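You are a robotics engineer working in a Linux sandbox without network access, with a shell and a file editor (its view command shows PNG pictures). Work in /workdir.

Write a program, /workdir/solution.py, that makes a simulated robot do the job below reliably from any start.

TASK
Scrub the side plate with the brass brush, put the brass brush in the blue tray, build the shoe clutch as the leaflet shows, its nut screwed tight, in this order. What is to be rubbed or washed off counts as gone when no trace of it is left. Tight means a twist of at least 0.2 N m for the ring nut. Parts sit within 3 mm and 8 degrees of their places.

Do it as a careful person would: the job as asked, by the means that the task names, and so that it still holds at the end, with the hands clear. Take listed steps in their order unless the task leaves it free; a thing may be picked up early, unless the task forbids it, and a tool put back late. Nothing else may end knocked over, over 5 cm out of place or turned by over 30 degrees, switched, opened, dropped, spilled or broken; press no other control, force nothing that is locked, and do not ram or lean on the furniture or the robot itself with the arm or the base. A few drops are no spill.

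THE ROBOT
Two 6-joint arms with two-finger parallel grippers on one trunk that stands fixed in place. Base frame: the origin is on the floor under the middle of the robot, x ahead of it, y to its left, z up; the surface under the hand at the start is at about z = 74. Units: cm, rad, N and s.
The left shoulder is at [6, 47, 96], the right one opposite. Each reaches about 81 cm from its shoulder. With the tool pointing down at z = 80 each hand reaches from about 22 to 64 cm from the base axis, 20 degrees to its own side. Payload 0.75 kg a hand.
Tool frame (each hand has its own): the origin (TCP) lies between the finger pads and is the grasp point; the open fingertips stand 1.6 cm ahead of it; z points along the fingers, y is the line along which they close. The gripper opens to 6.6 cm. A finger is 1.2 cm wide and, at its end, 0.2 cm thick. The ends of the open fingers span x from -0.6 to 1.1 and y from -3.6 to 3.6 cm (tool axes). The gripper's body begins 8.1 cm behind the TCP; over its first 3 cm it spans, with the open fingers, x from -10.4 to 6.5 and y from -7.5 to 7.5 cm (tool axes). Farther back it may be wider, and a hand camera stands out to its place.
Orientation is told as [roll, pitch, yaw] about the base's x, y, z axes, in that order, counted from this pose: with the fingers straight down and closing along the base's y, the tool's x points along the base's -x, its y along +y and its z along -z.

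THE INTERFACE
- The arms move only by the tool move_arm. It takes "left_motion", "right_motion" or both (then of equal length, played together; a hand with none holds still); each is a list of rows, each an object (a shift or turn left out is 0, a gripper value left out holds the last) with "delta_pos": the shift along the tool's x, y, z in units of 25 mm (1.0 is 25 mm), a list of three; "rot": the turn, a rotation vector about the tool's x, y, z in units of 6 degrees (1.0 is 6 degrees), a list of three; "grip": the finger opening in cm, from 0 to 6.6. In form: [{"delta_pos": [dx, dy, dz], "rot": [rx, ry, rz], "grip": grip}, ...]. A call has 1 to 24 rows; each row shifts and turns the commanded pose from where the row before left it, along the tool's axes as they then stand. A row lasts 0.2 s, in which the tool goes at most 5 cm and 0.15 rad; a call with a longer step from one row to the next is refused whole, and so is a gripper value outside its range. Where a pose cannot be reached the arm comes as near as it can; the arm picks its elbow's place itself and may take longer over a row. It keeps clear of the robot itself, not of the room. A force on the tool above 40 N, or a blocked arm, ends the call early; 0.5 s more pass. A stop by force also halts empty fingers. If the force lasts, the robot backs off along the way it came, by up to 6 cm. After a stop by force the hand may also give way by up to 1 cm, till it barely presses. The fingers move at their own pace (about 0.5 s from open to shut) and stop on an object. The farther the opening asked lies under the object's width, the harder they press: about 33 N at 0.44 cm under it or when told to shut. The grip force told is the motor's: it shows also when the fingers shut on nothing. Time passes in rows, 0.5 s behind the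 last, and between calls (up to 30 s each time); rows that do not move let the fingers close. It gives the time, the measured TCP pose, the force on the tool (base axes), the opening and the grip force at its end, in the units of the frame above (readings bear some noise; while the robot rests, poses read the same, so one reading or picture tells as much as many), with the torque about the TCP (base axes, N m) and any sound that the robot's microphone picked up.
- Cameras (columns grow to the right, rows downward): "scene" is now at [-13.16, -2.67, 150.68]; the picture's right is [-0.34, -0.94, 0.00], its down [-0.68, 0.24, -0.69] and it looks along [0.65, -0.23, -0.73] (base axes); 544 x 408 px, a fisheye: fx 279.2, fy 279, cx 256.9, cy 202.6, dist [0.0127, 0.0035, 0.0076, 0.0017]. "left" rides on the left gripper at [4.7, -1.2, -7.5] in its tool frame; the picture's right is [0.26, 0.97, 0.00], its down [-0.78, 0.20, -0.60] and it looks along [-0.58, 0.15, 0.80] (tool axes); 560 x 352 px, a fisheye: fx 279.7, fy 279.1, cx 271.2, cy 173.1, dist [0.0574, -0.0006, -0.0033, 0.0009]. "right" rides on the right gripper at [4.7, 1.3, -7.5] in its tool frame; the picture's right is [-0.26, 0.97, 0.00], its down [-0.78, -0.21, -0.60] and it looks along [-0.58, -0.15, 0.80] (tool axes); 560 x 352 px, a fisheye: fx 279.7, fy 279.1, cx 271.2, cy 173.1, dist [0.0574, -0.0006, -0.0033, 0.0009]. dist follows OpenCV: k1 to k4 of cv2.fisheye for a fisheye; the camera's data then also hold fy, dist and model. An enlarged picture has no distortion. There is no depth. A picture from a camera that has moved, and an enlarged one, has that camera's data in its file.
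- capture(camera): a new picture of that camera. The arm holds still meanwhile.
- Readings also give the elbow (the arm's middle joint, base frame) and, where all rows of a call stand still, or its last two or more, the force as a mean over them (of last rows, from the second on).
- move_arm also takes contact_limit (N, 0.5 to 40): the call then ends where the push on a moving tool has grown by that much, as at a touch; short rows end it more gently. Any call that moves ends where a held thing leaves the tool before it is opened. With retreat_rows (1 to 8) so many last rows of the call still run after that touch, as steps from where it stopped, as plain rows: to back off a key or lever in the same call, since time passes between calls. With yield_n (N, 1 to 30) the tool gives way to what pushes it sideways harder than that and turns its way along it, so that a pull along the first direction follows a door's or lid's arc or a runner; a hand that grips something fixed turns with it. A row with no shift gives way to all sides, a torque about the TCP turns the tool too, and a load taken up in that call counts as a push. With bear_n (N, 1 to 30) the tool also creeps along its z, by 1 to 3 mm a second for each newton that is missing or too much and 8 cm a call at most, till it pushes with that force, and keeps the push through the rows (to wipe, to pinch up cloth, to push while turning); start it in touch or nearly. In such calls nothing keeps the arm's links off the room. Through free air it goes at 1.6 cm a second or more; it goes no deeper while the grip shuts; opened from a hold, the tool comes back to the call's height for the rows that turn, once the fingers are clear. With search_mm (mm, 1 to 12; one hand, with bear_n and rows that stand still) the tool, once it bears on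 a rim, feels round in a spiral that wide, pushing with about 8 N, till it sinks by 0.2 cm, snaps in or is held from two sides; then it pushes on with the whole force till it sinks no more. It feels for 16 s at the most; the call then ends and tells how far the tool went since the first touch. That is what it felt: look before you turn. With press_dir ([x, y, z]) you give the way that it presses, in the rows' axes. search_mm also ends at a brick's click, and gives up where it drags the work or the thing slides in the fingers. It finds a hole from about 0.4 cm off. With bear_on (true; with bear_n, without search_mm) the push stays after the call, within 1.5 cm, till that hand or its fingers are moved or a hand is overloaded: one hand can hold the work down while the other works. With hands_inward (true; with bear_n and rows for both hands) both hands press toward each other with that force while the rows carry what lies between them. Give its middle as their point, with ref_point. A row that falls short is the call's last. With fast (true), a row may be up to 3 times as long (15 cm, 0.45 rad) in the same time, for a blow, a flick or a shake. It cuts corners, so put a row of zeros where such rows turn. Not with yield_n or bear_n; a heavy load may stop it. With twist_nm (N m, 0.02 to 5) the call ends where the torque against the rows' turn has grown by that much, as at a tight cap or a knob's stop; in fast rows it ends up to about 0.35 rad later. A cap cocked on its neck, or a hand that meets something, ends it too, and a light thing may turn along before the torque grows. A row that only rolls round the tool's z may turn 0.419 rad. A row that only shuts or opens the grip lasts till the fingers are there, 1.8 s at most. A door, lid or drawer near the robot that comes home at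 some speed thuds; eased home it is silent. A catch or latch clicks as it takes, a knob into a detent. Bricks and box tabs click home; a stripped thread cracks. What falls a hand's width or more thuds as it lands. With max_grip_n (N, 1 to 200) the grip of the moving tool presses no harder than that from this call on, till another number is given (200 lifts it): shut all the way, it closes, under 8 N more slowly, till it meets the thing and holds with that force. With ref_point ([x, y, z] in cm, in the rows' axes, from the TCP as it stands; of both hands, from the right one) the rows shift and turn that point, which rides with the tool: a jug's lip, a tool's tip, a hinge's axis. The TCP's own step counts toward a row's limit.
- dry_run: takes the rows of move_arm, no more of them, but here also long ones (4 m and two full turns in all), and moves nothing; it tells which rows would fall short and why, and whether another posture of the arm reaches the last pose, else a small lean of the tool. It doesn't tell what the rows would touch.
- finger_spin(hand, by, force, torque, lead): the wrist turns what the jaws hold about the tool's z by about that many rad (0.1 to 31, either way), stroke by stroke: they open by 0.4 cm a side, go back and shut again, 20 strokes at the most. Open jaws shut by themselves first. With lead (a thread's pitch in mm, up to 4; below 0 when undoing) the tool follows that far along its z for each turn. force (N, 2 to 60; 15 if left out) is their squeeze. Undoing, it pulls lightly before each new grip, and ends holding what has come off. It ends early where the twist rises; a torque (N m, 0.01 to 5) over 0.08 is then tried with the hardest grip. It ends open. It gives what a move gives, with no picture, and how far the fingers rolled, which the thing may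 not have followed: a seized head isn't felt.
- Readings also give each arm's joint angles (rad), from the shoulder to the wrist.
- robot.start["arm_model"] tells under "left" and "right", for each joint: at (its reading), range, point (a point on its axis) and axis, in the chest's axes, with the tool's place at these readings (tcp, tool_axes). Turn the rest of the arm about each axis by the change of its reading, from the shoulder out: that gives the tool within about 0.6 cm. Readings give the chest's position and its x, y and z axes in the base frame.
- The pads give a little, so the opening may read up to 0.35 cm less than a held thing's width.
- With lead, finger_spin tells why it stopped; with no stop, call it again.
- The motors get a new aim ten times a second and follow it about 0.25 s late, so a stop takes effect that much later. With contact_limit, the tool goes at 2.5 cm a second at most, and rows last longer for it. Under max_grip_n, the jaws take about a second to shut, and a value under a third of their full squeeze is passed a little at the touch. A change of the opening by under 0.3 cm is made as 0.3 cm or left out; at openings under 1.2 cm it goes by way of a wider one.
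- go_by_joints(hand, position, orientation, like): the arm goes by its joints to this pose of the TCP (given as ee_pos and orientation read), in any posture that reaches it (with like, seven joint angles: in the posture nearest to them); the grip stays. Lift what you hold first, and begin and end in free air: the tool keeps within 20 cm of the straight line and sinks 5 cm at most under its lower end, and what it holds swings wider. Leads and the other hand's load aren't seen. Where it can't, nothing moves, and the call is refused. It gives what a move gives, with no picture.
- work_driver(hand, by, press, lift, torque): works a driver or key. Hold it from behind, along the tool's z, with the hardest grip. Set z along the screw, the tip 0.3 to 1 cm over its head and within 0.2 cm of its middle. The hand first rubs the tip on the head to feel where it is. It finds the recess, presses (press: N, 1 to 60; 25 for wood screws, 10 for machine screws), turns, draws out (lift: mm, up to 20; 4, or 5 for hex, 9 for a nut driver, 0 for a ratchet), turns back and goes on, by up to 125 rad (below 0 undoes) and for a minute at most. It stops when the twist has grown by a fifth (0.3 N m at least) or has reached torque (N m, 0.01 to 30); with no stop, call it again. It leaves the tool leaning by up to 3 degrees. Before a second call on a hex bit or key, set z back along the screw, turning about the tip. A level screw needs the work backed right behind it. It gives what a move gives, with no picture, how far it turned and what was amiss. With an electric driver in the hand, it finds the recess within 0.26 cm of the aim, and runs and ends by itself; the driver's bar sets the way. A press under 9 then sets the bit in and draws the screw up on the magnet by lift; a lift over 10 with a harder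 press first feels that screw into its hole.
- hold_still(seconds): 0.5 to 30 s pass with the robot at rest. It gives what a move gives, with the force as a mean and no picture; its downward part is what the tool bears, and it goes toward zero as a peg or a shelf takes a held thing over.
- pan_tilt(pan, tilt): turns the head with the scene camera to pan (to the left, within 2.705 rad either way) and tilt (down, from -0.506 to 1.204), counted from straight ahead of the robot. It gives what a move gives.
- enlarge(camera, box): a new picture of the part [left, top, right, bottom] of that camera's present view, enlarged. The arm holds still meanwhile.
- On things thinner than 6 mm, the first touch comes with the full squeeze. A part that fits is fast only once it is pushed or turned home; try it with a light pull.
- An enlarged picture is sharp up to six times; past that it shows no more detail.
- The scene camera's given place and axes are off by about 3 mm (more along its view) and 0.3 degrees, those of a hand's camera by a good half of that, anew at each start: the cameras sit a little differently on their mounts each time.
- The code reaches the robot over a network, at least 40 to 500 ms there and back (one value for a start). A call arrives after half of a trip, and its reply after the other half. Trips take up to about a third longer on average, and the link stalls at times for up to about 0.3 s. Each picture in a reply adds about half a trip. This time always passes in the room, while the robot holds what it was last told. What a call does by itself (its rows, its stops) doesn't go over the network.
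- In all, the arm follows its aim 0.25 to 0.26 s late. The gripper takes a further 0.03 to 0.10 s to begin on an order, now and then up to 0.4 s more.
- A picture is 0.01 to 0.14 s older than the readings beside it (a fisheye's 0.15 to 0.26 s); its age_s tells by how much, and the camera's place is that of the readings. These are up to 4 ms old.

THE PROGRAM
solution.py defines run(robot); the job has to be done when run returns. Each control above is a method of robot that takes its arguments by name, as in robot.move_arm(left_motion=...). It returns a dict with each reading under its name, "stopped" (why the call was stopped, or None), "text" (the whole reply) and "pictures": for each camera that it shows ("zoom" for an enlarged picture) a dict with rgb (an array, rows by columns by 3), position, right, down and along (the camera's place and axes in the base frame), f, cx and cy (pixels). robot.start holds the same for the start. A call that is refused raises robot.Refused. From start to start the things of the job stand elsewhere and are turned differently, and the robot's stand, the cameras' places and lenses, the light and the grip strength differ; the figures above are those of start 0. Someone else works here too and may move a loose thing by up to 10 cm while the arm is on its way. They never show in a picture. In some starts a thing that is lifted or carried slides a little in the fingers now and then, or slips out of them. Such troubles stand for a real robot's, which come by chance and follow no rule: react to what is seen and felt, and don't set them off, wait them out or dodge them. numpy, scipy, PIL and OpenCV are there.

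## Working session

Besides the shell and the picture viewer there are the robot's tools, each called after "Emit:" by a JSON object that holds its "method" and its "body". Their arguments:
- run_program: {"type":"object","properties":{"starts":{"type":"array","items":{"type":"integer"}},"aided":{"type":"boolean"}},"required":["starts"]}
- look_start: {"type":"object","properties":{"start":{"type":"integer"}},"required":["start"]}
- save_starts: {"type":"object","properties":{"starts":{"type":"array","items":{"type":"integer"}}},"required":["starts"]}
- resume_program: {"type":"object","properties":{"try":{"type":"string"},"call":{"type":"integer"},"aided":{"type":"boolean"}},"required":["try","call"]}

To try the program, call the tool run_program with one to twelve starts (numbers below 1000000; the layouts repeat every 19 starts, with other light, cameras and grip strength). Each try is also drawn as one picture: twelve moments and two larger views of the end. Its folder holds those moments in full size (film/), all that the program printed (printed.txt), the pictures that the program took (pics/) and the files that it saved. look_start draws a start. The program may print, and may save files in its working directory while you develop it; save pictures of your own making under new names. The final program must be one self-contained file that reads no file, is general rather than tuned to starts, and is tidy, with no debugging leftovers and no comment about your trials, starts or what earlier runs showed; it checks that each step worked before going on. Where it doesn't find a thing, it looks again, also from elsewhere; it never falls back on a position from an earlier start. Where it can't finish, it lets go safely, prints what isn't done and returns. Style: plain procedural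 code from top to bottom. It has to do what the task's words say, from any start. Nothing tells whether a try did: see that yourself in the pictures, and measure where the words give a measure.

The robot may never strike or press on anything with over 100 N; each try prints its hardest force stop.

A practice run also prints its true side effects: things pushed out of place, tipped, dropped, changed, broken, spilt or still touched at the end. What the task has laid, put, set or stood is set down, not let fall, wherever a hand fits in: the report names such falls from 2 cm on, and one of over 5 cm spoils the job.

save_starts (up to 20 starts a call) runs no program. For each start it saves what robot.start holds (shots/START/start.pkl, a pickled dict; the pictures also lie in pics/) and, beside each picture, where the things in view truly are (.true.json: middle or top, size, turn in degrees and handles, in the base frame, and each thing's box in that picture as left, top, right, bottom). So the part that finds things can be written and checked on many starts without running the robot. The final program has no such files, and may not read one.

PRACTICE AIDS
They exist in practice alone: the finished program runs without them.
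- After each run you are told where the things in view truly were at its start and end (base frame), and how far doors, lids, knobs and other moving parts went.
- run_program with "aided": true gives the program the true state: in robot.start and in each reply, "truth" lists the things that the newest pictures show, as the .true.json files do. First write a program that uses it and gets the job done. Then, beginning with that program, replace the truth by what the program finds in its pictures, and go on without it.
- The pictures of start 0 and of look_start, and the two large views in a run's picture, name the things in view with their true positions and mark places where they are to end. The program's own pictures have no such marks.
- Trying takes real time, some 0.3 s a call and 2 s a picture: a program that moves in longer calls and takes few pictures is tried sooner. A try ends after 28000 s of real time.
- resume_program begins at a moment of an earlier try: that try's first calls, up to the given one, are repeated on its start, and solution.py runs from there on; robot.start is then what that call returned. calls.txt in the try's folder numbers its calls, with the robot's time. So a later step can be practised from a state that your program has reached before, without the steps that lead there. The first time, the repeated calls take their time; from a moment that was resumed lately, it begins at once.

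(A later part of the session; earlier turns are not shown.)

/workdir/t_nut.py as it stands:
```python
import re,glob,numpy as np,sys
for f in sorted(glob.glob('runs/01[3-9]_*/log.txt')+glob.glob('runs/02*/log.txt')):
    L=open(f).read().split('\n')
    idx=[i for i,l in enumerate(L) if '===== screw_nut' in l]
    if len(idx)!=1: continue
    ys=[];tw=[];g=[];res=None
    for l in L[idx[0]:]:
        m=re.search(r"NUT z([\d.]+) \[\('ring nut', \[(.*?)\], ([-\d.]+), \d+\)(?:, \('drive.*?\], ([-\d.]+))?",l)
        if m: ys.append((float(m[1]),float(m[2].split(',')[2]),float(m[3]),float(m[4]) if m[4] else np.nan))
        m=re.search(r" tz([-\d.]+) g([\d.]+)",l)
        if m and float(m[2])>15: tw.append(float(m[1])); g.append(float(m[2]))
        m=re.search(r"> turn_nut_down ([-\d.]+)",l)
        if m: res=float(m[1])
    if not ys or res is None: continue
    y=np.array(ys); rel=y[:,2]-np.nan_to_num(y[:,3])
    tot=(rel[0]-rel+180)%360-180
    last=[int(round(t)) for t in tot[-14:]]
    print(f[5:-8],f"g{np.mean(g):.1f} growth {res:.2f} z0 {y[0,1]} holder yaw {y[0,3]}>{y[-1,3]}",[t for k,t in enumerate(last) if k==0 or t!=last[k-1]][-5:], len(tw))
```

```bash
cd /workdir; cat src/h_scrub.py; sed -n 1,140p src/f_plan.py
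```

```text
# ---------------------------------------------------------------- scrubbing

SECTORS = np.arange(30, 390, 60)
scrubbing = dict(owed=np.full(len(SECTORS), 2), radii=[4.0, 3.9, 3.5, 4.2, 3.7, 4.0, 3.4], rust_tint=None)
done, doubts = set(), []


def brush_on_plate(azimuth, yaw, rise, side=0.0):
    """The bristles on the plate's ring at an azimuth; with the same yaw, the handle lies across the centre."""
    axes = rot_z(rad(yaw))
    point = pose_of("plate")[:3, 3] + polar(scrubbing["radii"][0], azimuth, 0.2 + rise) + polar(side, azimuth + 90)
    return frame(point - axes @ BRISTLES, axes)


def plate_face(robot):
    """Points of the plate's face as the head sees them, with their tint (red against blue) and brightness in %."""
    picture = zoom(robot, "scene", head["lens"], middle_of("plate"), 7)
    pose, quality = fit(picture, PLATE, spun(PLATE, pose_of("plate")), 1.5, (), (0.5, 0.5, 0.1, 0.02, 0.02, 0.1))
    if quality < CLEAR_ENOUGH["plate"] or lean_of(pose) > rad(5):
        raise Failed("the plate does not lie as it did")
    world["plate"] = (PLATE, pose)
    grid = np.array(list(itertools.product(np.arange(-4.6, 4.7, 0.1), np.arange(-4.6, 4.7, 0.1), [0.2])))
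    from_holes = norm(grid[:, None, :2] - np.array(HOLES["plate"])[:, :2], axis=2).min(1)
    points = apply(pose, grid[(np.abs(norm(grid, axis=1) - 3.35) < 1.15) & (from_holes > 0.8)])
    logs = 100 * np.log(cv2.GaussianBlur(picture["rgb"].astype(np.float32), (0, 0), 2.5) + 1)
    colours = sample(logs, project(picture, points)[None])[0]
    return points - pose[:3, 3], colours[:, 0] - colours[:, 2], colours.mean(1)


def rusty_sectors(robot):
    """Which sectors of the plate show rust: browner than bare steel, or darker than their surroundings."""
    points, tint, brightness = plate_face(robot)
    x, y = points[:, :2].T
    terms, keep = np.c_[np.ones(len(x)), x, y, x * x, x * y, y * y], np.ones(len(x), bool)
    for _ in range(4):
        shade = brightness - terms @ np.linalg.lstsq(terms[keep], brightness[keep], rcond=None)[0]
        keep = shade > -2
    rusty = (tint > min(scrubbing["rust_tint"] - 15, np.percentile(tint, 10) + 3)) | (shade < -4)
    off = np.abs(wrap(np.degrees(np.arctan2(y, x))[rusty] - SECTORS[:, None], 360))
    return (off < 36).sum(1) >= 15


def scrub_sector(robot, hand, azimuth, yaw):
    """Feel for the plate with the bristles and rub to and fro along its ring."""
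    def tool(rise, side=0.0):
        return brush_on_plate(azimuth, yaw, rise, side) @ inverse(arms[hand]["in_hand"])

    move(robot, hand, by_joints(hand, tool_pose(hand), tool(1.2)))
    look_at(robot, hand, "plate", 0.8)
    touch = feel_down(robot, hand, tool(0))
    check_load(hand)
    rubbed = follow(robot, hand, [tool(touch - 0.4, side) for side in 2.4 * np.sin(np.pi / 3 * np.arange(1, 25))])
    check_load(hand)
    go(robot, hand, raised_by(tool_pose(hand), 1.5))
    return rubbed


def scrub_plate(robot):
    """Scrub sector by sector, round after round, till each has had a further pass after it looked clean."""
    for name in ("plate", "brush"):
        search_for(robot, name)
    if lean_of(pose_of("plate")) > rad(5):
        return put_down(robot, *fetch(robot, "plate", free_spots("plate"), FLAT_PLATE_GRASPS, 3.0))
    if scrubbing["rust_tint"] is None:
        scrubbing["rust_tint"] = np.median(plate_face(robot)[1])
    goals = [brush_on_plate(a, a, 0.5) for a in range(0, 360, 30)]
    hand, _ = fetch(robot, "brush", goals, SCRUBBING_GRASP, 3.0, [min(HANDS, key=lambda h: norm(SHOULDERS[h] - middle_of("plate")))])
    owed, radii = scrubbing["owed"], scrubbing["radii"]

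    def tool(azimuth, yaw, rise):
        return brush_on_plate(azimuth, yaw, rise) @ inverse(arms[hand]["in_hand"])

    neutral = min(range(0, 360, 3), key=lambda a: abs(joints_for(hand, as_read(hand, tool(a, a, 0)))[5]))
    angles = wrap(SECTORS - neutral, 360)
    while owed.any() and len(radii) > 1:
        for count, k in enumerate([k for k in np.argsort(angles) if owed[k]]):
            azimuth, yaw = neutral + angles[k], neutral + np.clip(angles[k], -158, 158)
            if not count:
                travel(robot, hand, tool(azimuth, yaw, 3.0))
                look_at(robot, hand, "plate", 2.5)
            owed[k] -= scrub_sector(robot, hand, azimuth, yaw)
        travel(robot, hand, shifted(tool(neutral, neutral, 5.0), [-4, 16 * np.sign(SHOULDERS[hand][1]), 0]))
        owed[rusty_sectors(robot)] = 2
        radii.pop(0)
    if owed.any():
        doubts.append("the side plate may still show a trace of rust")
    done.add("scrubbing")


def brush_is_in_tray():
    """Whether the brush was laid in the tray and has not been seen elsewhere since."""
    if "brush laid" not in done or "brush" not in world:
        return "brush laid" in done
    x, y, z = apply(inverse(pose_of("tray")) @ pose_of("brush"), [(-8.5, 0, 1.7), (8.5, 0, 1.7)]).T
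    return not hand_with("brush") and np.abs(x).max() < 10.05 and np.abs(y).max() < 3.3 and z.max() < 3.6


def stow_brush(robot):
    search_for(robot, "brush")
    goals = [pose_of("tray") @ frame((0, 0, 0.45), rot_z(rad(a)) @ rot_y(rad(-3))) for a in (0, 180)]
    hand = hand_with("brush")
    if hand:
        goal = max(goals, key=lambda goal: joint_room(hand, goal @ inverse(arms[hand]["in_hand"])))
    else:
        hand, goal = fetch(robot, "brush", goals, GRASPS["brush"], 4.0)
    travel(robot, hand, load_to(hand, raised_by(goal, 4)))
    look_at(robot, hand, "tray", 2.0)
    put_down(robot, hand, goal)
    done.add("brush laid")


# ---------------------------------------------------------------- choosing grasps and ways
# A grasp is the tool's pose in the thing's frame before and after it shuts, the width between the pads, and a cost.

TIP = np.array([0.28, 0.0, 1.66])  # the middle between the fingertips, in the tool's frame
STAND_OFF = 4.5
BRISTLES = np.array([6.35, 0.0, 0.0])
chance = np.random.default_rng(0)


def finger_points(opening):
    """Points on the two fingers, in the tool's frame."""
    points = []
    for back in (0, 0.5, 1.1, 1.8, 2.5, 3.1, 3.7, 4.3, 4.9, 5.7, 6.6):
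        xs = np.linspace(-0.205 - 0.36 * back, 0.757 + 0.21 * back, 3 + int(0.7 * back))
        points += [(x, opening / 2 + min(0.29 + 0.42 * back, 2.8), TIP[2] - back) for x in xs]
        points += [(x, opening / 2 + 0.02 + 0.096 * back, TIP[2] - back) for x in xs[[0, -1]]]
    return np.array([points, np.array(points) * [1, -1, 1]])


def body_points():
    """Points on the gripper's body, its camera and its camera bracket."""
    boxes = [((-3, 3, 4), (-7.5, 7.5, 8), (-11, -8.1, 2)), ((-10.4, -4.8, 4), (-2.6, 2.6, 3), (-13, -8.1, 2)),
             ((4.3, 6.5, 2), (-2.6, 2.6, 3), (-11, -8.1, 2)), ((3.6, 5.6, 2), (-2.4, 2.4, 3), (-6.9, -6.9, 1)),
             ((-3.2, 2.6, 3), (-6.3, 6.3, 6), (-6.3, -6.3, 1)), ((-3.5, 3.5, 2), (-4, 4, 2), (-20, -14, 3))]
    return np.vstack([list(itertools.product(*(np.linspace(*span) for span in box))) for box in boxes])


BODY = body_points()
PAD_CORNERS = [(-1.5, 0, -2), (-0.205, 0, 1.66), (0.757, 0, 1.66), (1.51, 0, -2)]
PAD = np.vstack([line(a, b, 0.05)[:, :3] for a, b in zip(PAD_CORNERS, PAD_CORNERS[1:])])


def placed(poses, points):
    """The same points in each of a stack of poses."""
    return np.einsum("nij,kj->nki", poses[:, :3, :3], points) + poses[:, None, :3, 3]


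def hand_gaps(tools, opening, things):
    """For each tool pose, the least gap between the things and the fingers, and the body."""
    fingers = gap_to(things, placed(tools, finger_points(opening).reshape(-1, 3))).min(1)
    return fingers, gap_to(things, placed(tools, BODY)).min(1)


def pinches(point, closing, width, pitches, cost=0.0):
    """Grasps from above with the pads on either side of a point, swung about the closing line by the pitches."""
    for pitch, flip in itertools.product(rad(pitches), (1, -1)):
        z = turn(pitch * closing) @ -UP
        axes = np.c_[np.cross(flip * closing, z), flip * closing, z]
        tip = point + 0.6 * np.sin(pitch) * np.cross(UP, closing)
        yield frame(tip - axes @ TIP, axes), width, cost + 0.25 * np.sin(pitch) ** 2 + 0.1 * (axes[2, 0] > 0.1)


def wall_pinches(angle, inner, outer, top, depth, lean, pitches, cost=0.0):
    """Grasps across a curved wall, so deep below its top, with the hand leaning outward to clear the shaft.

    The inner pad bears on the wall with both its edges, so the wall centres itself on that chord."""
    outward, ahead = polar(1, angle), polar(1, angle + 90)
    for pose, _, total in pinches(O, outward, 0, pitches, cost):
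        pad = apply(pose, PAD)
        rise = top - depth - pad[:, 2].min()
        span = pad[pad[:, 2] + rise < top] @ ahead
        chord = np.sqrt(inner ** 2 - np.ptp(span) ** 2 / 4)
        pose = shifted(pose, (chord + outer) / 2 * outward - (span.min() + span.max()) / 2 * ahead + rise * UP)
        yield turned_about(pose, polar(chord, angle, top), rad(lean) * ahead), round(outer - chord, 1), total


def when_turned(way, grasps):
    """Grasps that are told for a thing turned that way, in the thing's own frame."""
    return [(frame(axes=way.T) @ pose, width, cost) for pose, width, cost in grasps]


def grasp_table(groups, dip=0.0):
    """With a dip, the fingertips go so much farther down before they shut, to bear on what the thing lies on."""
    poses, widths, costs = zip(*itertools.chain(*groups))
    return dict(pose=np.array(poses), held=np.array(poses), width=np.array(widths), cost=np.array(costs), dip=np.full(len(costs), dip))


def with_leaning(grasps, rolls):
    """The grasps with the hand leaning across the brush by each of the rolls; as the fingers shut, the brush rolls into line."""
    tables = []
    for roll in rolls:
        poses = [turned_about(pose, apply(pose, TIP) + 0.2 * UP, [rad(roll), 0, 0]) for pose in grasps["pose"]]
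        tables.append(dict(grasps, pose=np.array(poses), cost=grasps["cost"] + abs(roll) / 100))
    return joined(*tables)


def joined(*tables):
    return {key: np.concatenate([table[key] for table in tables]) for key in tables[0]}


def some(grasps, which):
    return {key: values[which] for key, values in grasps.items()}


def both_ways(*pitches):
    return sorted({sign * pitch for pitch in pitches for sign in (1, -1)})


def plate_grasps(lean):
    """The thin plate stays between the pads only if they are upright and not swung far.

    They go beside a pin and past the shoe's lining, with the camera on top, from where it sees past the plate."""
    grasps = grasp_table(wall_pinches(hole + best + off, 1.87, 4.8, 0.2, 0.72, lean, [side * pitch], abs(pitch - 28) / 14 + abs(off) / 40)
                         for hole in (0, 120, 240) for side, best in ((1, 100), (-1, 104)) for off in range(-2, 14, 3)
                         for pitch in (24, 28, 32, 37, 42))
    return some(grasps, grasps["pose"][:, 2, 0] < 0)


PLATE_LEAN, PLATE_TIP = 2, 10  # the plate is tipped to go on, so that the inner finger clears the shaft
ELBOW_BEND = {"drum": 0.35, "plate": -0.1}
SWINGS = both_ways(0, 12, 24, 33, 40, 47, 54)
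ALL_ROUND = SWINGS + both_ways(60, 120, 130, 140, 150, 165, 180)
ACROSS = polar(1, 90)
GRASPS = {
    "shoe": grasp_table(wall_pinches(a, 2.443, 4.895, SHOE_HEIGHT, 0.75, 5, SWINGS, abs(a - 38) / 150) for a in range(20, 66, 9)),
    "plate": dict(plate_grasps(PLATE_LEAN), pose_at_goal=plate_grasps(PLATE_LEAN + PLATE_TIP)["pose"]),
    "drum": grasp_table(pinches(3.45 * UP, polar(1, a), 4.0, SWINGS + both_ways(60)) for a in range(0, 180, 10)),
    "nut": grasp_table(pinches(0.62 * UP, polar(1, a), 2.81, ALL_ROUND) for a in range(0, 180, 10)),
    "brush": grasp_table(pinches([x, 0, z], ACROSS, width, SWINGS, cost) for x, z, width, cost in
                         ((-5.5, 2.0, 1.6, 0.1), (-2, 2.0, 1.6, 0), (1.5, 0.9, 1.05, 0.1), (3.5, 0.9, 1.2, 0.15), (6.35, 0.8, 1.3, 0.25))),
}
SCRUBBING_GRASP = some(grasp_table([pinches(BRISTLES + 1.15 * UP, ACROSS, 1.3, [-5])]), [0])
FLAT_PLATE_GRASPS = grasp_table([wall_pinches(a, 1.87, 4.8, 0.2, 0.02, 0, [pitch], abs(pitch) / 40)
                                 for a in range(0, 360, 20) for pitch in SWINGS], 0.6)
FINGERTIPS_ON_PLATE = grasp_table(pinches((0.5 + 0.48 * abs(np.sin(rad(pitch)))) * UP, polar(1, a), OPEN, [pitch], abs(a % 60 - 30) / 100)
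                                  for a in range(0, 180, 10) if abs(a % 60 - 30) < 15 for pitch in SWINGS)
GRASPS_FOR_PASSING = {
    "brush": joined(with_leaning(GRASPS["brush"], both_ways(0, 14, 22, 30)),
                    with_leaning(grasp_table(when_turned(way, pinches(way @ [x, 0, 2.2] - 0.25 * UP, ACROSS, 1.7, SWINGS))
                                             for way in WAYS_TO_LIE["brush"][1:] for x in (-5.5, -2)), both_ways(0, 14, 24))),
    "shoe": grasp_table([when_turned(OVERTURNED, wall_pinches(-a, 2.443, 4.895, 0, 0.7, 0, SWINGS)) for a in (15, 38, 65)]
                        + [when_turned(way, pinches(way @ polar(3.6, a, 0.75), ACROSS, 1.5, SWINGS))
                           for way in WAYS_TO_LIE["shoe"][2:] for a in (0, 12, 65, 78)]),
}


def opening_for(width):
    return min(OPEN, width + 1.5)
```

```bash
cd /workdir; python3 t_nut.py; grep -n "screw_nut" runs/017_start94/log.txt runs/017_start81/log.txt | cut -c1-120
```

```text
014_start38 g28.0 growth 0.32 z0 85.0 holder yaw -90.0>-90.0 [92, -169, -69, 10, 11] 25
014_start39 g33.0 growth 0.29 z0 85.0 holder yaw -90.0>-90.0 [79, 179, -82, 15, 36] 26
014_start40 g25.0 growth 0.19 z0 85.0 holder yaw -90.0>-90.0 [3, 7, 8, 9, 10] 31
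014_start43 g32.9 growth 0.30 z0 85.0 holder yaw -90.0>-90.0 [-127, -95, 6, 11, 12] 26
014_start49 g33.0 growth 0.30 z0 85.0 holder yaw -90.0>-90.0 [157, -106, -8, 10, 12] 26
014_start52 g32.0 growth 0.25 z0 85.0 holder yaw -89.0>-89.0 [134, -129, -32, 26, 27] 28
014_start53 g32.9 growth 0.27 z0 85.0 holder yaw -94.0>-94.0 [23, 24, 25] 31
014_start56 g26.1 growth 0.29 z0 85.0 holder yaw -90.0>-90.0 [141, -140, -62, 9, 11] 32
016_start57 g32.9 growth 0.20 z0 85.0 holder yaw -90.0>-90.0 [-73, 7, 8, 9, 10] 31
016_start60 g27.0 growth 0.27 z0 85.0 holder yaw -90.0>-90.0 [136, -128, -32, 9, 10] 26
016_start63 g25.9 growth 0.23 z0 85.0 holder yaw -89.0>-89.0 [33, 130, -133, -39, 10] 27
016_start64 g33.0 growth 0.20 z0 85.0 holder yaw -90.0>-90.0 [-108, -11, 9, 10, 11] 31
016_start65 g23.0 growth 0.18 z0 85.0 holder yaw -90.0>-90.0 [9, 10] 32
016_start67 g32.9 growth 0.22 z0 85.0 holder yaw -90.0>-90.0 [-117, -21, 9, 10, 11] 31
016_start69 g26.9 growth 0.33 z0 85.0 holder yaw -90.0>-90.0 [78, 177, -85, 9, 10] 25
016_start70 g30.1 growth 0.26 z0 85.0 holder yaw -90.0>-90.0 [161, -100, -1, 25, 26] 26
016_start72 g33.0 growth 0.24 z0 85.0 holder yaw -88.0>-88.0 [165, -103, -10, 8, 9] 27
016_start74 g27.9 growth 0.19 z0 85.0 holder yaw -90.0>-90.0 [9, 10, 11] 35
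017_start77 g32.9 growth 0.23 z0 85.0 holder yaw -90.0>-90.0 [-126, -29, 24, 25, 26] 32
017_start78 g29.0 growth 0.28 z0 85.0 holder yaw -90.0>-90.0 [128, -135, -39, 8, 9] 26
017_start82 g31.9 growth 0.25 z0 85.0 holder yaw -90.0>-90.0 [-70, 25, 71, 72, 73] 30
017_start83 g32.0 growth 0.29 z0 85.0 holder yaw -90.0>-90.0 [144, -120, -24, 11, 12] 26
017_start87 g31.9 growth 0.27 z0 85.0 holder yaw -90.0>-90.0 [-132, -35, 9, 10, 11] 28
017_start90 g32.9 growth 0.30 z0 85.0 holder yaw -90.0>-90.0 [168, -94, 4, 23, 24] 26
017_start93 g33.0 growth 0.28 z0 85.0 holder yaw -90.0>-90.0 [-49, 8, 9, 10, 11] 35
017_start94 g21.0 growth 0.19 z0 85.0 holder yaw -90.0>-90.0 [8, 9] 35
runs/017_start94/log.txt:829:[464 623] ===== screw_nut
runs/017_start94/log.txt:1200:[678 989] OK screw_nut
runs/017_start81/log.txt:878:[526 811] ===== screw_nut
runs/017_start81/log.txt:1168:[689 1142] FAILED STEP screw_nut Failed('the fingers miss the nut')
runs/017_start81/log.txt:1176:[695 1149] ===== screw_nut
runs/017_start81/log.txt:1480:[849 1396] OK screw_nut
```

```bash
cd /workdir; sed -n 140,360p src/f_plan.py
```

```text
def reach_ease(hand, name, tools, rise):
    """1 where the arm has room to spare at these poses, above and behind them; below 0 where it has none."""
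    rooms = [joint_room(hand, poses, ELBOW_BEND.get(name, 0))
             for poses in (tools, raised_by(tools, rise), backed_off(tools, STAND_OFF))]
    most = 1 - 0.035 * np.maximum(strain(hand, tools), 0) * (name == "drum")
    return np.where(tools[..., 2, 2] < -0.45, np.minimum(np.min(rooms, 0) / 0.25, most), -9)


def grasp_ease(hand, name, poses, grasps, rise=2.0, play=None):
    """As reach_ease, for grasps of a thing at these poses, counting also the room around the hand.

    A pose of the tool that has been tried in vain counts for less."""
    tools = poses @ grasps["pose"]
    ease = reach_ease(hand, name, tools, rise)
    for width in np.unique(grasps["width"]):
        which = np.flatnonzero((ease > -0.3) & (grasps["width"] == width))
        if len(which):
            things = things_near(tools[which, :3, 3].mean(0), 20 + np.ptp(tools[which, :3, 3], axis=0).max(), but=[name])
            opening = opening_for(width) if play is None else width + play
            fingers, body = hand_gaps(tools[which], opening, things)
            behind = hand_gaps(backed_off(tools[which], 2.0), opening, things)[0]
            ease[which] = np.min([ease[which], (np.minimum(fingers, behind) - 0.03) / 0.22, (body - 0.3) / 1.2], 0)
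    for tried in arms[hand]["tried"]:
        change = inverse(tried) @ tools
        ease[(ease > 0) & (norm(change[:, :3, 3], axis=1) < 2.5) & (np.trace(change, axis1=1, axis2=2) > 3.85)] *= 0.65
    return ease


def goal_options(name, goals, grasps, rise, hands):
    """For each hand, the ease of each grasp at the goal that suits it best, and that goal's number."""
    options, grasps = {}, dict(grasps, pose=grasps.get("pose_at_goal", grasps["pose"]))
    for hand in hands:
        eases = np.array([reach_ease(hand, name, goal @ grasps["pose"], rise) for goal in goals])
        for k in range(len(goals)):
            worthwhile = (eases[k] > -0.3) & (eases[k] >= np.sort(eases, 0)[-min(3, len(goals))])
            eases[k, ~worthwhile] = -9
            eases[k, worthwhile] = grasp_ease(hand, name, goals[k], some(grasps, worthwhile), rise, 0.15)
        options[hand] = (eases.max(0), eases.argmax(0))
    return options


def free_spots(name):
    """Upright poses of a thing on the board or on the table to its left, well clear of the other things.

    The plate can be taken well only from its posts. To be turned over, the nut is stood on its rim."""
    thing = world[name][0]
    if thing is PLATE:
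        return np.array([pose_of("board") @ frame(PLATE_STAND, rot_z(rad(yaw))) for yaw in range(0, 360, 15)])
    lying = rot_y(rad(-5.5)) if thing is BRUSH else UPRIGHT
    turns = [rot_z(rad(yaw)) @ lying for yaw in range(0, 360, 90 if thing["period"] == 0 else 15)]
    if thing is NUT and lean_of(pose_of(name)) > rad(60):
        turns += [rot_z(rad(yaw)) @ rot_x(np.pi / 2) for yaw in range(0, 360, 20)]
    lifts = [-((thing["skin"] - thing["middle"]) @ axes[2]).min() for axes in turns]
    others = things_near(O, np.inf, but=[name, "board"]) + [(dict(BOARD, boxes=BOARD["boxes"][2:]), pose_of("board"))]
    found = []
    for low, high, z in (((-15, -25), (15, 25), 0.0), ((-21, 27.5), (1, 41), TABLE_Z - BOARD_Z)):
        spots = np.array([posed_at(thing, np.array([x, y, z + lift]), axes) for x in np.arange(low[0] + 2, high[0], 2.5)
                          for y in np.arange(low[1] + 3, high[1], 2.5) for axes, lift in zip(turns, lifts)])
        points = placed(spots, thing["skin"][::1 + len(thing["skin"]) // 40])
        inside = ((points[..., :2] > low) & (points[..., :2] < high)).all((1, 2))
        points[..., 2] = 1.2
        found += list(pose_of("board") @ spots[inside][gap_to(others, apply(pose_of("board"), points[inside])).min(1) > 1.8])
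    return np.array(found)


def worth(ease):
    """A lack of room counts thrice."""
    return np.minimum(ease, 3 * ease)


def plan_move(name, goals, final_grasps, rise, hands=HANDS, detours=2):
    """The next move that brings a thing to one of the goals, by way of free spots if need be.

    Gives (merit, hand, grasp, pose to bring it to, whether that is a goal)."""
    finals = goal_options(name, goals, final_grasps, rise, hands)
    plans = [(-9, None, None, None, False)]
    for hand, (ease, goal) in finals.items():
        usable = np.flatnonzero(ease > -0.3)
        grasps, there = some(final_grasps, usable), ease[usable]
        here = grasp_ease(hand, name, pose_of(name), grasps)
        merits = worth(np.minimum(here, there)) + 0.45 * (here >= np.minimum(there, 0)) - grasps["cost"]
        plans += [(merits[k], hand, some(grasps, k), goals[goal[usable[k]]], True) for k in np.argsort(-merits)[:1]]
    if max(plan[0] for plan in plans) < (0.0 if name == "plate" else 0.95):
        plans += plans_by_spot(name, finals, final_grasps, detours)
    return max(plans, key=lambda plan: plan[0])


def plans_by_spot(name, finals, final_grasps, detours):
    """Moves that set a thing down where one of the final grasps can take it and raise it again."""
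    spots, grasps = free_spots(name), FLAT_PLATE_GRASPS if name == "plate" else GRASPS[world[name][0]["name"]]
    if not len(spots):
        return []

    def best_few(hand, table, ease, per_strain=0.0):
        return [(hand, table, k, np.minimum(ease[k], 1 - per_strain * strain(hand, spots @ table["pose"][k])))
                for k in np.argsort(table["cost"] - ease)[:24] if ease[k] > -0.2]

    def best_at_spots(options):
        merits = np.array([worth(np.minimum(ease, reach_ease(hand, name, spots @ table["pose"][k], 2.0))) - table["cost"][k]
                           for hand, table, k, ease in options])
        return merits.max(0), [options[k] for k in merits.argmax(0)]

    def merit_at(s, hand, table, k, ease):
        return worth(min(ease[s], grasp_ease(hand, name, spots[s], some(table, [k]))[0])) - table["cost"][k]

    firsts = [o for hand in HANDS for o in best_few(hand, grasps, grasp_ease(hand, name, pose_of(name), grasps))]
    seconds = [o for hand, (ease, _) in finals.items() for o in best_few(hand, final_grasps, ease, 0.25 * (name == "drum"))]
    if not (firsts and seconds):
        return []
    (first_merit, first), (second_merit, second) = best_at_spots(firsts), best_at_spots(seconds)
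    way = 0.002 * norm(spots[:, :3, 3] - pose_of(name)[:3, 3], axis=1)
    plans = []
    for s in np.argsort(way - np.minimum(first_merit, second_merit) - 0.2 * (first_merit + second_merit))[:60]:
        merits, (hand, table, k, _) = (merit_at(s, *first[s]), merit_at(s, *second[s])), first[s]
        plans.append((min(merits) + 0.1 * min(np.ptp(merits), 1) - way[s], hand, some(table, k), spots[s], False))
    if detours > 1 and max(plan[0] for plan in plans) < 0.3:
        good = [s for s in np.argsort(-second_merit)[:300:10] if merit_at(s, *second[s]) > 0.4]
        if good:
            merit, hand, grasp, spot, _ = plan_move(name, spots[good], grasps, 2.0, HANDS, 1)
            plans.append((min(merit, 1) - 0.4, hand, grasp, spot, False))
    return plans


def plan_hand_over(name, goals, final_grasps, rise, hands):
    """How one hand can take a thing that lies on its side or far off, and hold it out for the other to take the right way.

    Gives (merit, (giver, its grasp, the pose to hold the thing in, the taker's grasp), the goal for that or None)."""
    thing, plans = world[name][0], [(-9, None, None)]
    gives, plain = GRASPS_FOR_PASSING[thing["name"]], GRASPS[thing["name"]]
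    points = apply(pose_of("board"), chance.uniform([-14, -14, 9], [-3, 14, 18], (4000, 3)))
    poses = np.array([posed_at(thing, *pair) for pair in zip(points, Rotation.from_quat(chance.normal(size=(4000, 4))).as_matrix())])
    things, finals = things_near(O, np.inf, but=[name]), goal_options(name, goals, final_grasps, rise, hands)

    def holding_ease(hand, grasp):
        tools = poses @ grasp["held"]
        room = np.minimum(joint_room(hand, tools), joint_room(hand, backed_off(tools, 6)))
        own_side = 0.25 - np.sign(SHOULDERS[hand][1]) * tools[:, 1, 2]
        return np.min([room / 0.3, own_side / 0.6, (0.4 - tools[:, 2, 2]) / 0.6, np.ones(len(tools))], 0)

    def best_few(table, merits, aims):
        return [(merits[k], some(table, k), aims[k]) for k in np.argsort(-merits)[:16] if merits[k] > -0.8]

    for giver, taker in (HANDS, HANDS[::-1]):
        takes = best_few(plain, 0.6 - plain["cost"], [None] * len(plain["cost"]))
        if taker in finals:
            takes += best_few(final_grasps, finals[taker][0] + 0.2 - final_grasps["cost"], np.array(goals)[finals[taker][1]])
        eases = [holding_ease(taker, take) for _, take, _ in takes]
        for first, give, _ in best_few(gives, grasp_ease(giver, name, pose_of(name), gives) - gives["cost"], gives["cost"]):
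            giving = holding_ease(giver, give) - 0.02 * (points[:, 2] - BOARD_Z)
            for (second, take, goal), ease in zip(takes, eases):
                tools = np.array([backed_off(take["pose"], distance) for distance in (0, 2, 5)])
                fingers, body = hand_gaps(tools, opening_for(take["width"]), [(hand_shape(give["width"] + 1), give["held"])])
                apart = min(fingers.min() / 0.5, (body.min() - 0.8) / 1.5, 1)
                for s in np.argsort(-np.minimum(giving, ease))[:4 * int(apart > 0)]:
                    clear = min(gaps.min() for gaps in hand_gaps(poses[s] @ np.array([give["held"], *tools]), 4, things)) / 3
                    merits = (first, second, apart, giving[s], ease[s], min(clear, 1))
                    plans.append((0.7 * min(merits) + 0.3 * np.mean(merits), (giver, give, poses[s], take), goal))
    return max(plans, key=lambda plan: plan[0])


def raised(hand, pose, z):
    """The pose lifted to height z, and drawn toward the shoulder as far as the arm needs."""
    if z <= pose[2, 3]:
        return pose
    pose = raised_by(pose, z - pose[2, 3])
    for _ in range(20):
        if joints_for(hand, as_read(hand, pose))[2] < 0.75:
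            pose = shifted(pose, polar(-0.5, np.degrees(bearing(hand, pose[:3, 3]))))
    return pose


def hand_points(hand, opening=None):
    """Points on the hand and on its load, in the tool's frame."""
    arm = arms[hand]
    load = [apply(arm["in_hand"], world[arm["holds"]][0]["skin"])] if arm["holds"] else []
    return np.vstack([BODY, *finger_points(opening or arm["width"]), *load])


def travel(robot, hand, goal, opening=None):
    """Go to a true pose by the lowest way that keeps the hand and its load clear of everything."""
    start, points = tool_pose(hand), hand_points(hand, opening)
    things, best = things_near(O, np.inf, but=[arms[hand]["holds"]]) + [hand_as_thing(other(hand))], (-np.inf, None)
    for back, z in itertools.product((0, 9), (0, 83, 87, 91, 95, 100)):
        ends = [backed_off(end, back) if joint_room(hand, backed_off(end, back)) > 0 else end for end in (start, goal)]
        corners = [start, *(raised(hand, end, z) for end in ends), goal]
        path = [pose for a, b in zip(corners, corners[1:]) if not np.allclose(a, b) for pose in by_joints(hand, a, b)] or [goal]
        poses = np.array([start] + [between(a, b, share) for a, b in zip([start] + path, path) for share in (0.33, 0.67, 1)])
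        gaps = gap_to(things, placed(poses, points)).min(1)
        wanted = np.minimum(*(gaps[end] + 0.25 * norm(poses[:, :3, 3] - poses[end, :3, 3], axis=1) for end in (0, -1)))
        climbs = np.maximum(-np.diff(joints_for(hand, as_read(hand, poses))[:, 1]), 0) * (strain(hand, poses[1:]) > 0)
        spare = (gaps - np.minimum(wanted, 2.5)).min() - 50 * climbs.sum() * bears_drum(hand)
        best = max(best, (spare - 0.005 * z - 0.02 * back, path), key=lambda way: way[0])
        if spare > -0.3:
            break
    move(robot, hand, best[1], opening)


def is_parked(hand):
    return norm(tool_pose(hand)[:3, 3] - park_pose(hand)[:3, 3]) < 4


def park(robot, hand):
    """Take a hand out of the way. Its error holds only in part for the next place, and not at all if too large to be true."""
    arm = arms[hand]
    if not is_parked(hand):
        travel(robot, hand, park_pose(hand))
        arm["offset"] = 0.75 * arm["offset"]
    if norm(turn_vector(arm["twist"])) > rad(12) or norm(arm["offset"]) > 3:
        correct_hand(hand, arm["read"])
```

```bash
cd /workdir; awk 'NR>=878 && NR<=1175' runs/017_start81/log.txt | grep -E "g[12][0-9]\.[0-9]|STOP|NUT|!|FAILED|best_stroke" | grep -v "joints allow" | sed -E 's/ dq .* F / F /; s/ +/ /g; s/\[ /[/g' | cut -c1-190 | tail -75
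```

```text
[526 811] best_stroke
[526 811] -> best_stroke right p40 [9. -23. -55. -87.] cpu1.9
[528 818] NUT z9.20 [('ring nut', [48.4, -2.0, 85.0], -87.0, 0), ('drive plate ', [48.4, -2.0, 80.1], -90.0, 0)]
[531 822] NUT z9.20 [('ring nut', [48.4, -2.0, 85.0], -87.0, 0), ('drive plate ', [48.4, -2.0, 80.1], -90.0, 0)]
[533 824] NUT z9.20 [('ring nut', [48.4, -2.0, 85.0], -87.0, 0), ('drive plate ', [48.4, -2.0, 80.1], -90.0, 0)]
[535 827] NUT z9.20 [('ring nut', [48.4, -2.0, 85.0], -87.0, 0), ('drive plate ', [48.4, -2.0, 80.1], -90.0, 0)]
[537 830] NUT z9.20 [('ring nut', [48.4, -2.0, 85.0], -87.0, 0), ('drive plate ', [48.4, -2.0, 80.1], -90.0, 0)]
[539 834] NUT z9.20 [('ring nut', [48.4, -2.0, 85.0], -87.0, 0), ('drive plate ', [48.4, -2.0, 80.1], -90.0, 0)]
[541 841] move r 15 to [47.41 -1.8 86.33] by [0.65 -0.52 0.59] err [0.11 0.27 0.06] F [-3. -7. 0.] w2.66 e0.98 s5 tz0.11 g24.9 
[544 846] NUT z9.23 [('ring nut', [48.3, -2.0, 85.0], 179.0, 0), ('drive plate ', [48.3, -2.0, 80.1], -90.0, 0)]
[546 852] move r 15 to [47.41 -1.8 86.28] by [0.62 -0.43 0.53] err [0.11 0.27 0.11] F [-3. -7. -1.] w2.66 e0.97 s5 tz0.08 g25.2 
[549 857] NUT z9.18 [('ring nut', [48.3, -2.0, 85.0], 82.0, 0), ('drive plate ', [48.3, -2.0, 80.1], -90.0, 0)]
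[551 862] move r 15 to [47.41 -1.8 86.22] by [0.68 -0.5 0.54] err [0.11 0.28 0.12] F [-2. -6. -1.] w2.66 e0.98 s5 tz0.11 g24.6 
[554 868] NUT z9.12 [('ring nut', [48.3, -2.0, 84.9], -16.0, 0), ('drive plate ', [48.3, -2.0, 80.1], -90.0, 0)]
[556 873] move r 15 to [47.41 -1.8 86.18] by [0.65 -0.38 0.61] err [0.05 0.28 0.04] F [-2. -7. -1.] w2.68 e0.98 s5 tz0.12 g25.0 
[559 878] NUT z9.08 [('ring nut', [48.3, -2.0, 84.9], -114.0, 0), ('drive plate ', [48.3, -2.0, 80.1], -90.0, 0)]
[561 884] move r 15 to [47.41 -1.8 86.13] by [0.63 -0.4 0.58] err [0.14 0.27 0.09] F [-2. -6. -2.] w2.66 e0.98 s5 tz0.12 g25.1 
[564 889] NUT z9.03 [('ring nut', [48.3, -2.0, 84.8], 146.0, 0), ('drive plate ', [48.3, -2.0, 80.1], -90.0, 0)]
[566 894] move r 15 to [47.41 -1.8 86.08] by [0.66 -0.5 0.54] err [0.14 0.28 0.14] F [-2. -6. -0.] w2.68 e0.98 s5 tz0.22 g24.7 
[569 900] NUT z8.98 [('ring nut', [48.3, -2.0, 84.8], 47.0, 0), ('drive plate ', [48.3, -2.0, 80.1], -90.0, 0)]
[571 905] move r 15 to [47.41 -1.8 86.04] by [0.64 -0.47 0.59] err [0.01 0.25 0.07] F [-4. -7. -0.] w2.68 e0.99 s5 tz0.14 g25.0 
[574 910] NUT z8.94 [('ring nut', [48.3, -2.0, 84.7], -46.0, 0), ('drive plate ', [48.3, -2.0, 80.1], -90.0, 0)]
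[576 916] move r 15 to [47.41 -1.8 85.99] by [0.64 -0.33 0.59] err [0.02 0.26 0.05] F [-3. -7. 0.] w2.66 e0.99 s5 tz0.16 g25.2 
[579 921] NUT z8.89 [('ring nut', [48.3, -2.0, 84.7], -147.0, 0), ('drive plate ', [48.3, -2.0, 80.1], -90.0, 0)]
[581 927] move r 15 to [47.41 -1.8 85.94] by [0.64 -0.54 0.59] err [0.12 0.3 0.04] F [-1. -6. 0.] w2.66 e0.98 s5 tz0.16 g25.4 
[584 932] NUT z8.84 [('ring nut', [48.3, -2.0, 84.6], 115.0, 0), ('drive plate ', [48.3, -2.0, 80.1], -90.0, 0)]
[586 937] move r 15 to [47.41 -1.8 85.9 ] by [0.64 -0.33 0.68] err [0.04 0.25 -0.04] F [-4. -8. -3.] w2.68 e0.98 s5 tz0.18 g25.4 
[589 942] NUT z8.80 [('ring nut', [48.3, -2.0, 84.6], 15.0, 0), ('drive plate ', [48.3, -2.0, 80.1], -90.0, 0)]
[591 948] move r 15 to [47.41 -1.8 85.85] by [0.58 -0.35 0.63] err [0.1 0.28 0.04] F [-4. -8. -0.] w2.68 e0.97 s5 tz0.12 g24.6 
[594 953] NUT z8.75 [('ring nut', [48.3, -2.0, 84.5], -84.0, 0), ('drive plate ', [48.3, -2.0, 80.1], -90.0, 0)]
[596 959] move r 15 to [47.41 -1.8 85.8 ] by [0.63 -0.37 0.61] err [0.09 0.27 0.02] F [-5. -8. -0.] w2.66 e0.98 s5 tz0.11 g24.9 
[599 964] NUT z8.70 [('ring nut', [48.3, -2.0, 84.5], 175.0, 0), ('drive plate ', [48.3, -2.0, 80.1], -90.0, 0)]
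[601 970] move r 15 to [47.41 -1.8 85.76] by [0.63 -0.44 0.66] err [0.18 0.28 -0.02] F [-1. -7. -2.] w2.66 e0.98 s5 tz0.12 g25.0 
[604 975] NUT z8.66 [('ring nut', [48.3, -2.0, 84.4], 75.0, 0), ('drive plate ', [48.3, -2.0, 80.1], -90.0, 0)]
[606 981] move r 15 to [47.41 -1.8 85.7 ] by [0.66 -0.42 0.55] err [0.12 0.27 0.12] F [-4. -9. 0.] w2.66 e0.97 s5 tz0.19 g25.3 
[609 986] NUT z8.60 [('ring nut', [48.3, -2.0, 84.4], -22.0, 0), ('drive plate ', [48.3, -2.0, 80.1], -90.0, 0)]
[611 992] move r 15 to [47.41 -1.8 85.65] by [0.66 -0.46 0.54] err [0.17 0.27 0.13] F [-2. -6. -3.] w2.66 e0.98 s5 tz0.26 g24.4 
[614 997] NUT z8.55 [('ring nut', [48.3, -2.0, 84.3], -122.0, 0), ('drive plate ', [48.3, -2.0, 80.1], -90.0, 0)]
[616 1003] move r 15 to [47.41 -1.8 85.59] by [0.64 -0.35 0.59] err [0.07 0.27 0.05] F [-5. -9. 1.] w2.65 e0.98 s5 tz0.14 g25.0 
[619 1008] NUT z8.49 [('ring nut', [48.3, -2.0, 84.3], 139.0, 0), ('drive plate ', [48.3, -2.0, 80.1], -90.0, 0)]
[621 1014] move r 15 to [47.41 -1.8 85.55] by [0.66 -0.51 0.59] err [0.16 0.3 0.07] F [-3. -6. -2.] w2.66 e0.98 s5 tz0.13 g24.9 
[624 1019] NUT z8.44 [('ring nut', [48.3, -2.0, 84.2], 40.0, 0), ('drive plate ', [48.3, -2.0, 80.1], -90.0, 0)]
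[626 1025] move r 15 to [47.41 -1.8 85.5 ] by [0.63 -0.34 0.6 ] err [0.11 0.26 0.07] F [-4. -8. -2.] w2.66 e0.98 s5 tz0.22 g25.3 
[629 1030] NUT z8.40 [('ring nut', [48.3, -2.0, 84.2], -61.0, 0), ('drive plate ', [48.3, -2.0, 80.1], -90.0, 0)]
[631 1036] move r 15 to [47.41 -1.8 85.44] by [0.66 -0.48 0.6 ] err [0.2 0.29 0.05] F [-2. -7. -1.] w2.65 e0.97 s5 tz0.09 g25.2 
[634 1041] NUT z8.34 [('ring nut', [48.3, -2.0, 84.1], -161.0, 0), ('drive plate ', [48.3, -2.0, 80.1], -90.0, 0)]
[636 1047] move r 15 to [47.41 -1.8 85.39] by [0.64 -0.41 0.55] err [0.17 0.28 0.12] F [-4. -8. -1.] w2.66 e0.98 s5 tz0.12 g24.7 
[639 1052] NUT z8.29 [('ring nut', [48.3, -2.0, 84.1], 101.0, 0), ('drive plate ', [48.3, -2.0, 80.1], -90.0, 0)]
[641 1058] move r 15 to [47.41 -1.8 85.33] by [0.74 -0.55 0.4 ] err [0.28 0.26 0.27] F [-2. -9. 0.] w2.61 e0.97 s5 tz0.07 g24.6 
[644 1063] NUT z8.23 [('ring nut', [48.3, -2.0, 84.0], 2.0, 0), ('drive plate ', [48.3, -2.0, 80.1], -90.0, 0)]
[646 1068] move r 15 to [47.41 -1.8 85.29] by [0.7 -0.62 0.45] err [0.24 0.23 0.22] F [-3. -8. 1.] w2.63 e0.98 s5 tz0.25 g25.6 
[649 1073] NUT z8.20 [('ring nut', [48.3, -2.0, 84.0], -89.0, 0), ('drive plate ', [48.3, -2.0, 80.1], -90.0, 0)]
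[651 1079] ! move_arm stopped in row 14 (right hand): the held thing left the tool; the commanded pose is now the measured one 
[651 1079] move r 15 to [47.41 -1.8 85.25] by [0.72 -0.76 0.42] err [0.79 0.43 1.06] F [-2. -3. -0.] w0.00 e1.14 s4 tz0.01 g19.7 STOP
[654 1083] NUT z8.20 [('ring nut', [48.1, -2.2, 84.0], -96.0, 0), ('drive plate ', [48.1, -2.2, 80.1], -90.0, 0)]
[656 1085] NUT z8.20 [('ring nut', [48.1, -2.2, 84.0], -96.0, 0), ('drive plate ', [48.1, -2.2, 80.1], -90.0, 0)]
[658 1090] ! move_arm stopped in row 9 (right hand): the held thing left the tool; the commanded pose is now the measured one 
[658 1090] move r 15 to [47.41 -1.8 85.25] by [0.68 -0.71 0.26] err [-0.12 0.79 0.99] F [-2. 0. -0.] w0.00 e1.24 s4 tz0.01 g19.1 STOP
[661 1094] NUT z8.20 [('ring nut', [48.0, -2.4, 84.0], -96.0, 0), ('drive plate ', [48.0, -2.4, 80.1], -91.0, 0)]
[663 1099] ! move_arm stopped in row 9 (right hand): the held thing left the tool; the commanded pose is now the measured one 
[663 1099] move r 15 to [47.41 -1.8 85.25] by [0.77 -0.9 0.42] err [-0.2 0.9 0.9] F [-4. -2. -1.] w0.00 e1.25 s4 tz-0.01 g19.2 STOP
[666 1104] NUT z8.20 [('ring nut', [47.9, -2.6, 84.0], -96.0, 0), ('drive plate ', [47.9, -2.6, 80.1], -91.0, 0)]
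[668 1105] NUT z8.20 [('ring nut', [47.9, -2.6, 84.0], -96.0, 0), ('drive plate ', [47.9, -2.6, 80.1], -91.0, 0)]
[672 1113] NUT z8.20 [('ring nut', [47.9, -2.6, 84.0], -96.0, 0), ('drive plate ', [47.9, -2.6, 80.1], -91.0, 0)]
[676 1121] NUT z8.20 [('ring nut', [47.9, -2.6, 84.0], -96.0, 0), ('drive plate ', [47.9, -2.6, 80.1], -91.0, 0)]
[678 1126] ! move_arm stopped in row 14 (right hand): the held thing left the tool; the commanded pose is now the measured one 
[678 1126] move r 15 to [47.41 -1.8 85.25] by [0.67 -0.64 0.4 ] err [0.61 0.52 1.03] F [0. 1. 0.] w0.00 e1.19 s4 tz-0.21 g17.3 STOP
[681 1131] NUT z8.20 [('ring nut', [47.6, -2.9, 84.0], -97.0, 0), ('drive plate ', [47.6, -2.9, 80.1], -91.0, 0)]
[683 1133] NUT z8.20 [('ring nut', [47.6, -2.9, 84.0], -97.0, 0), ('drive plate ', [47.6, -2.9, 80.1], -91.0, 0)]
[687 1140] NUT z8.20 [('ring nut', [47.6, -2.9, 84.0], -97.0, 0), ('drive plate ', [47.6, -2.9, 80.1], -91.0, 0)]
[689 1142] turn_nut_down FAILED the fingers miss the nut
[689 1142] FAILED STEP screw_nut Failed('the fingers miss the nut')
```

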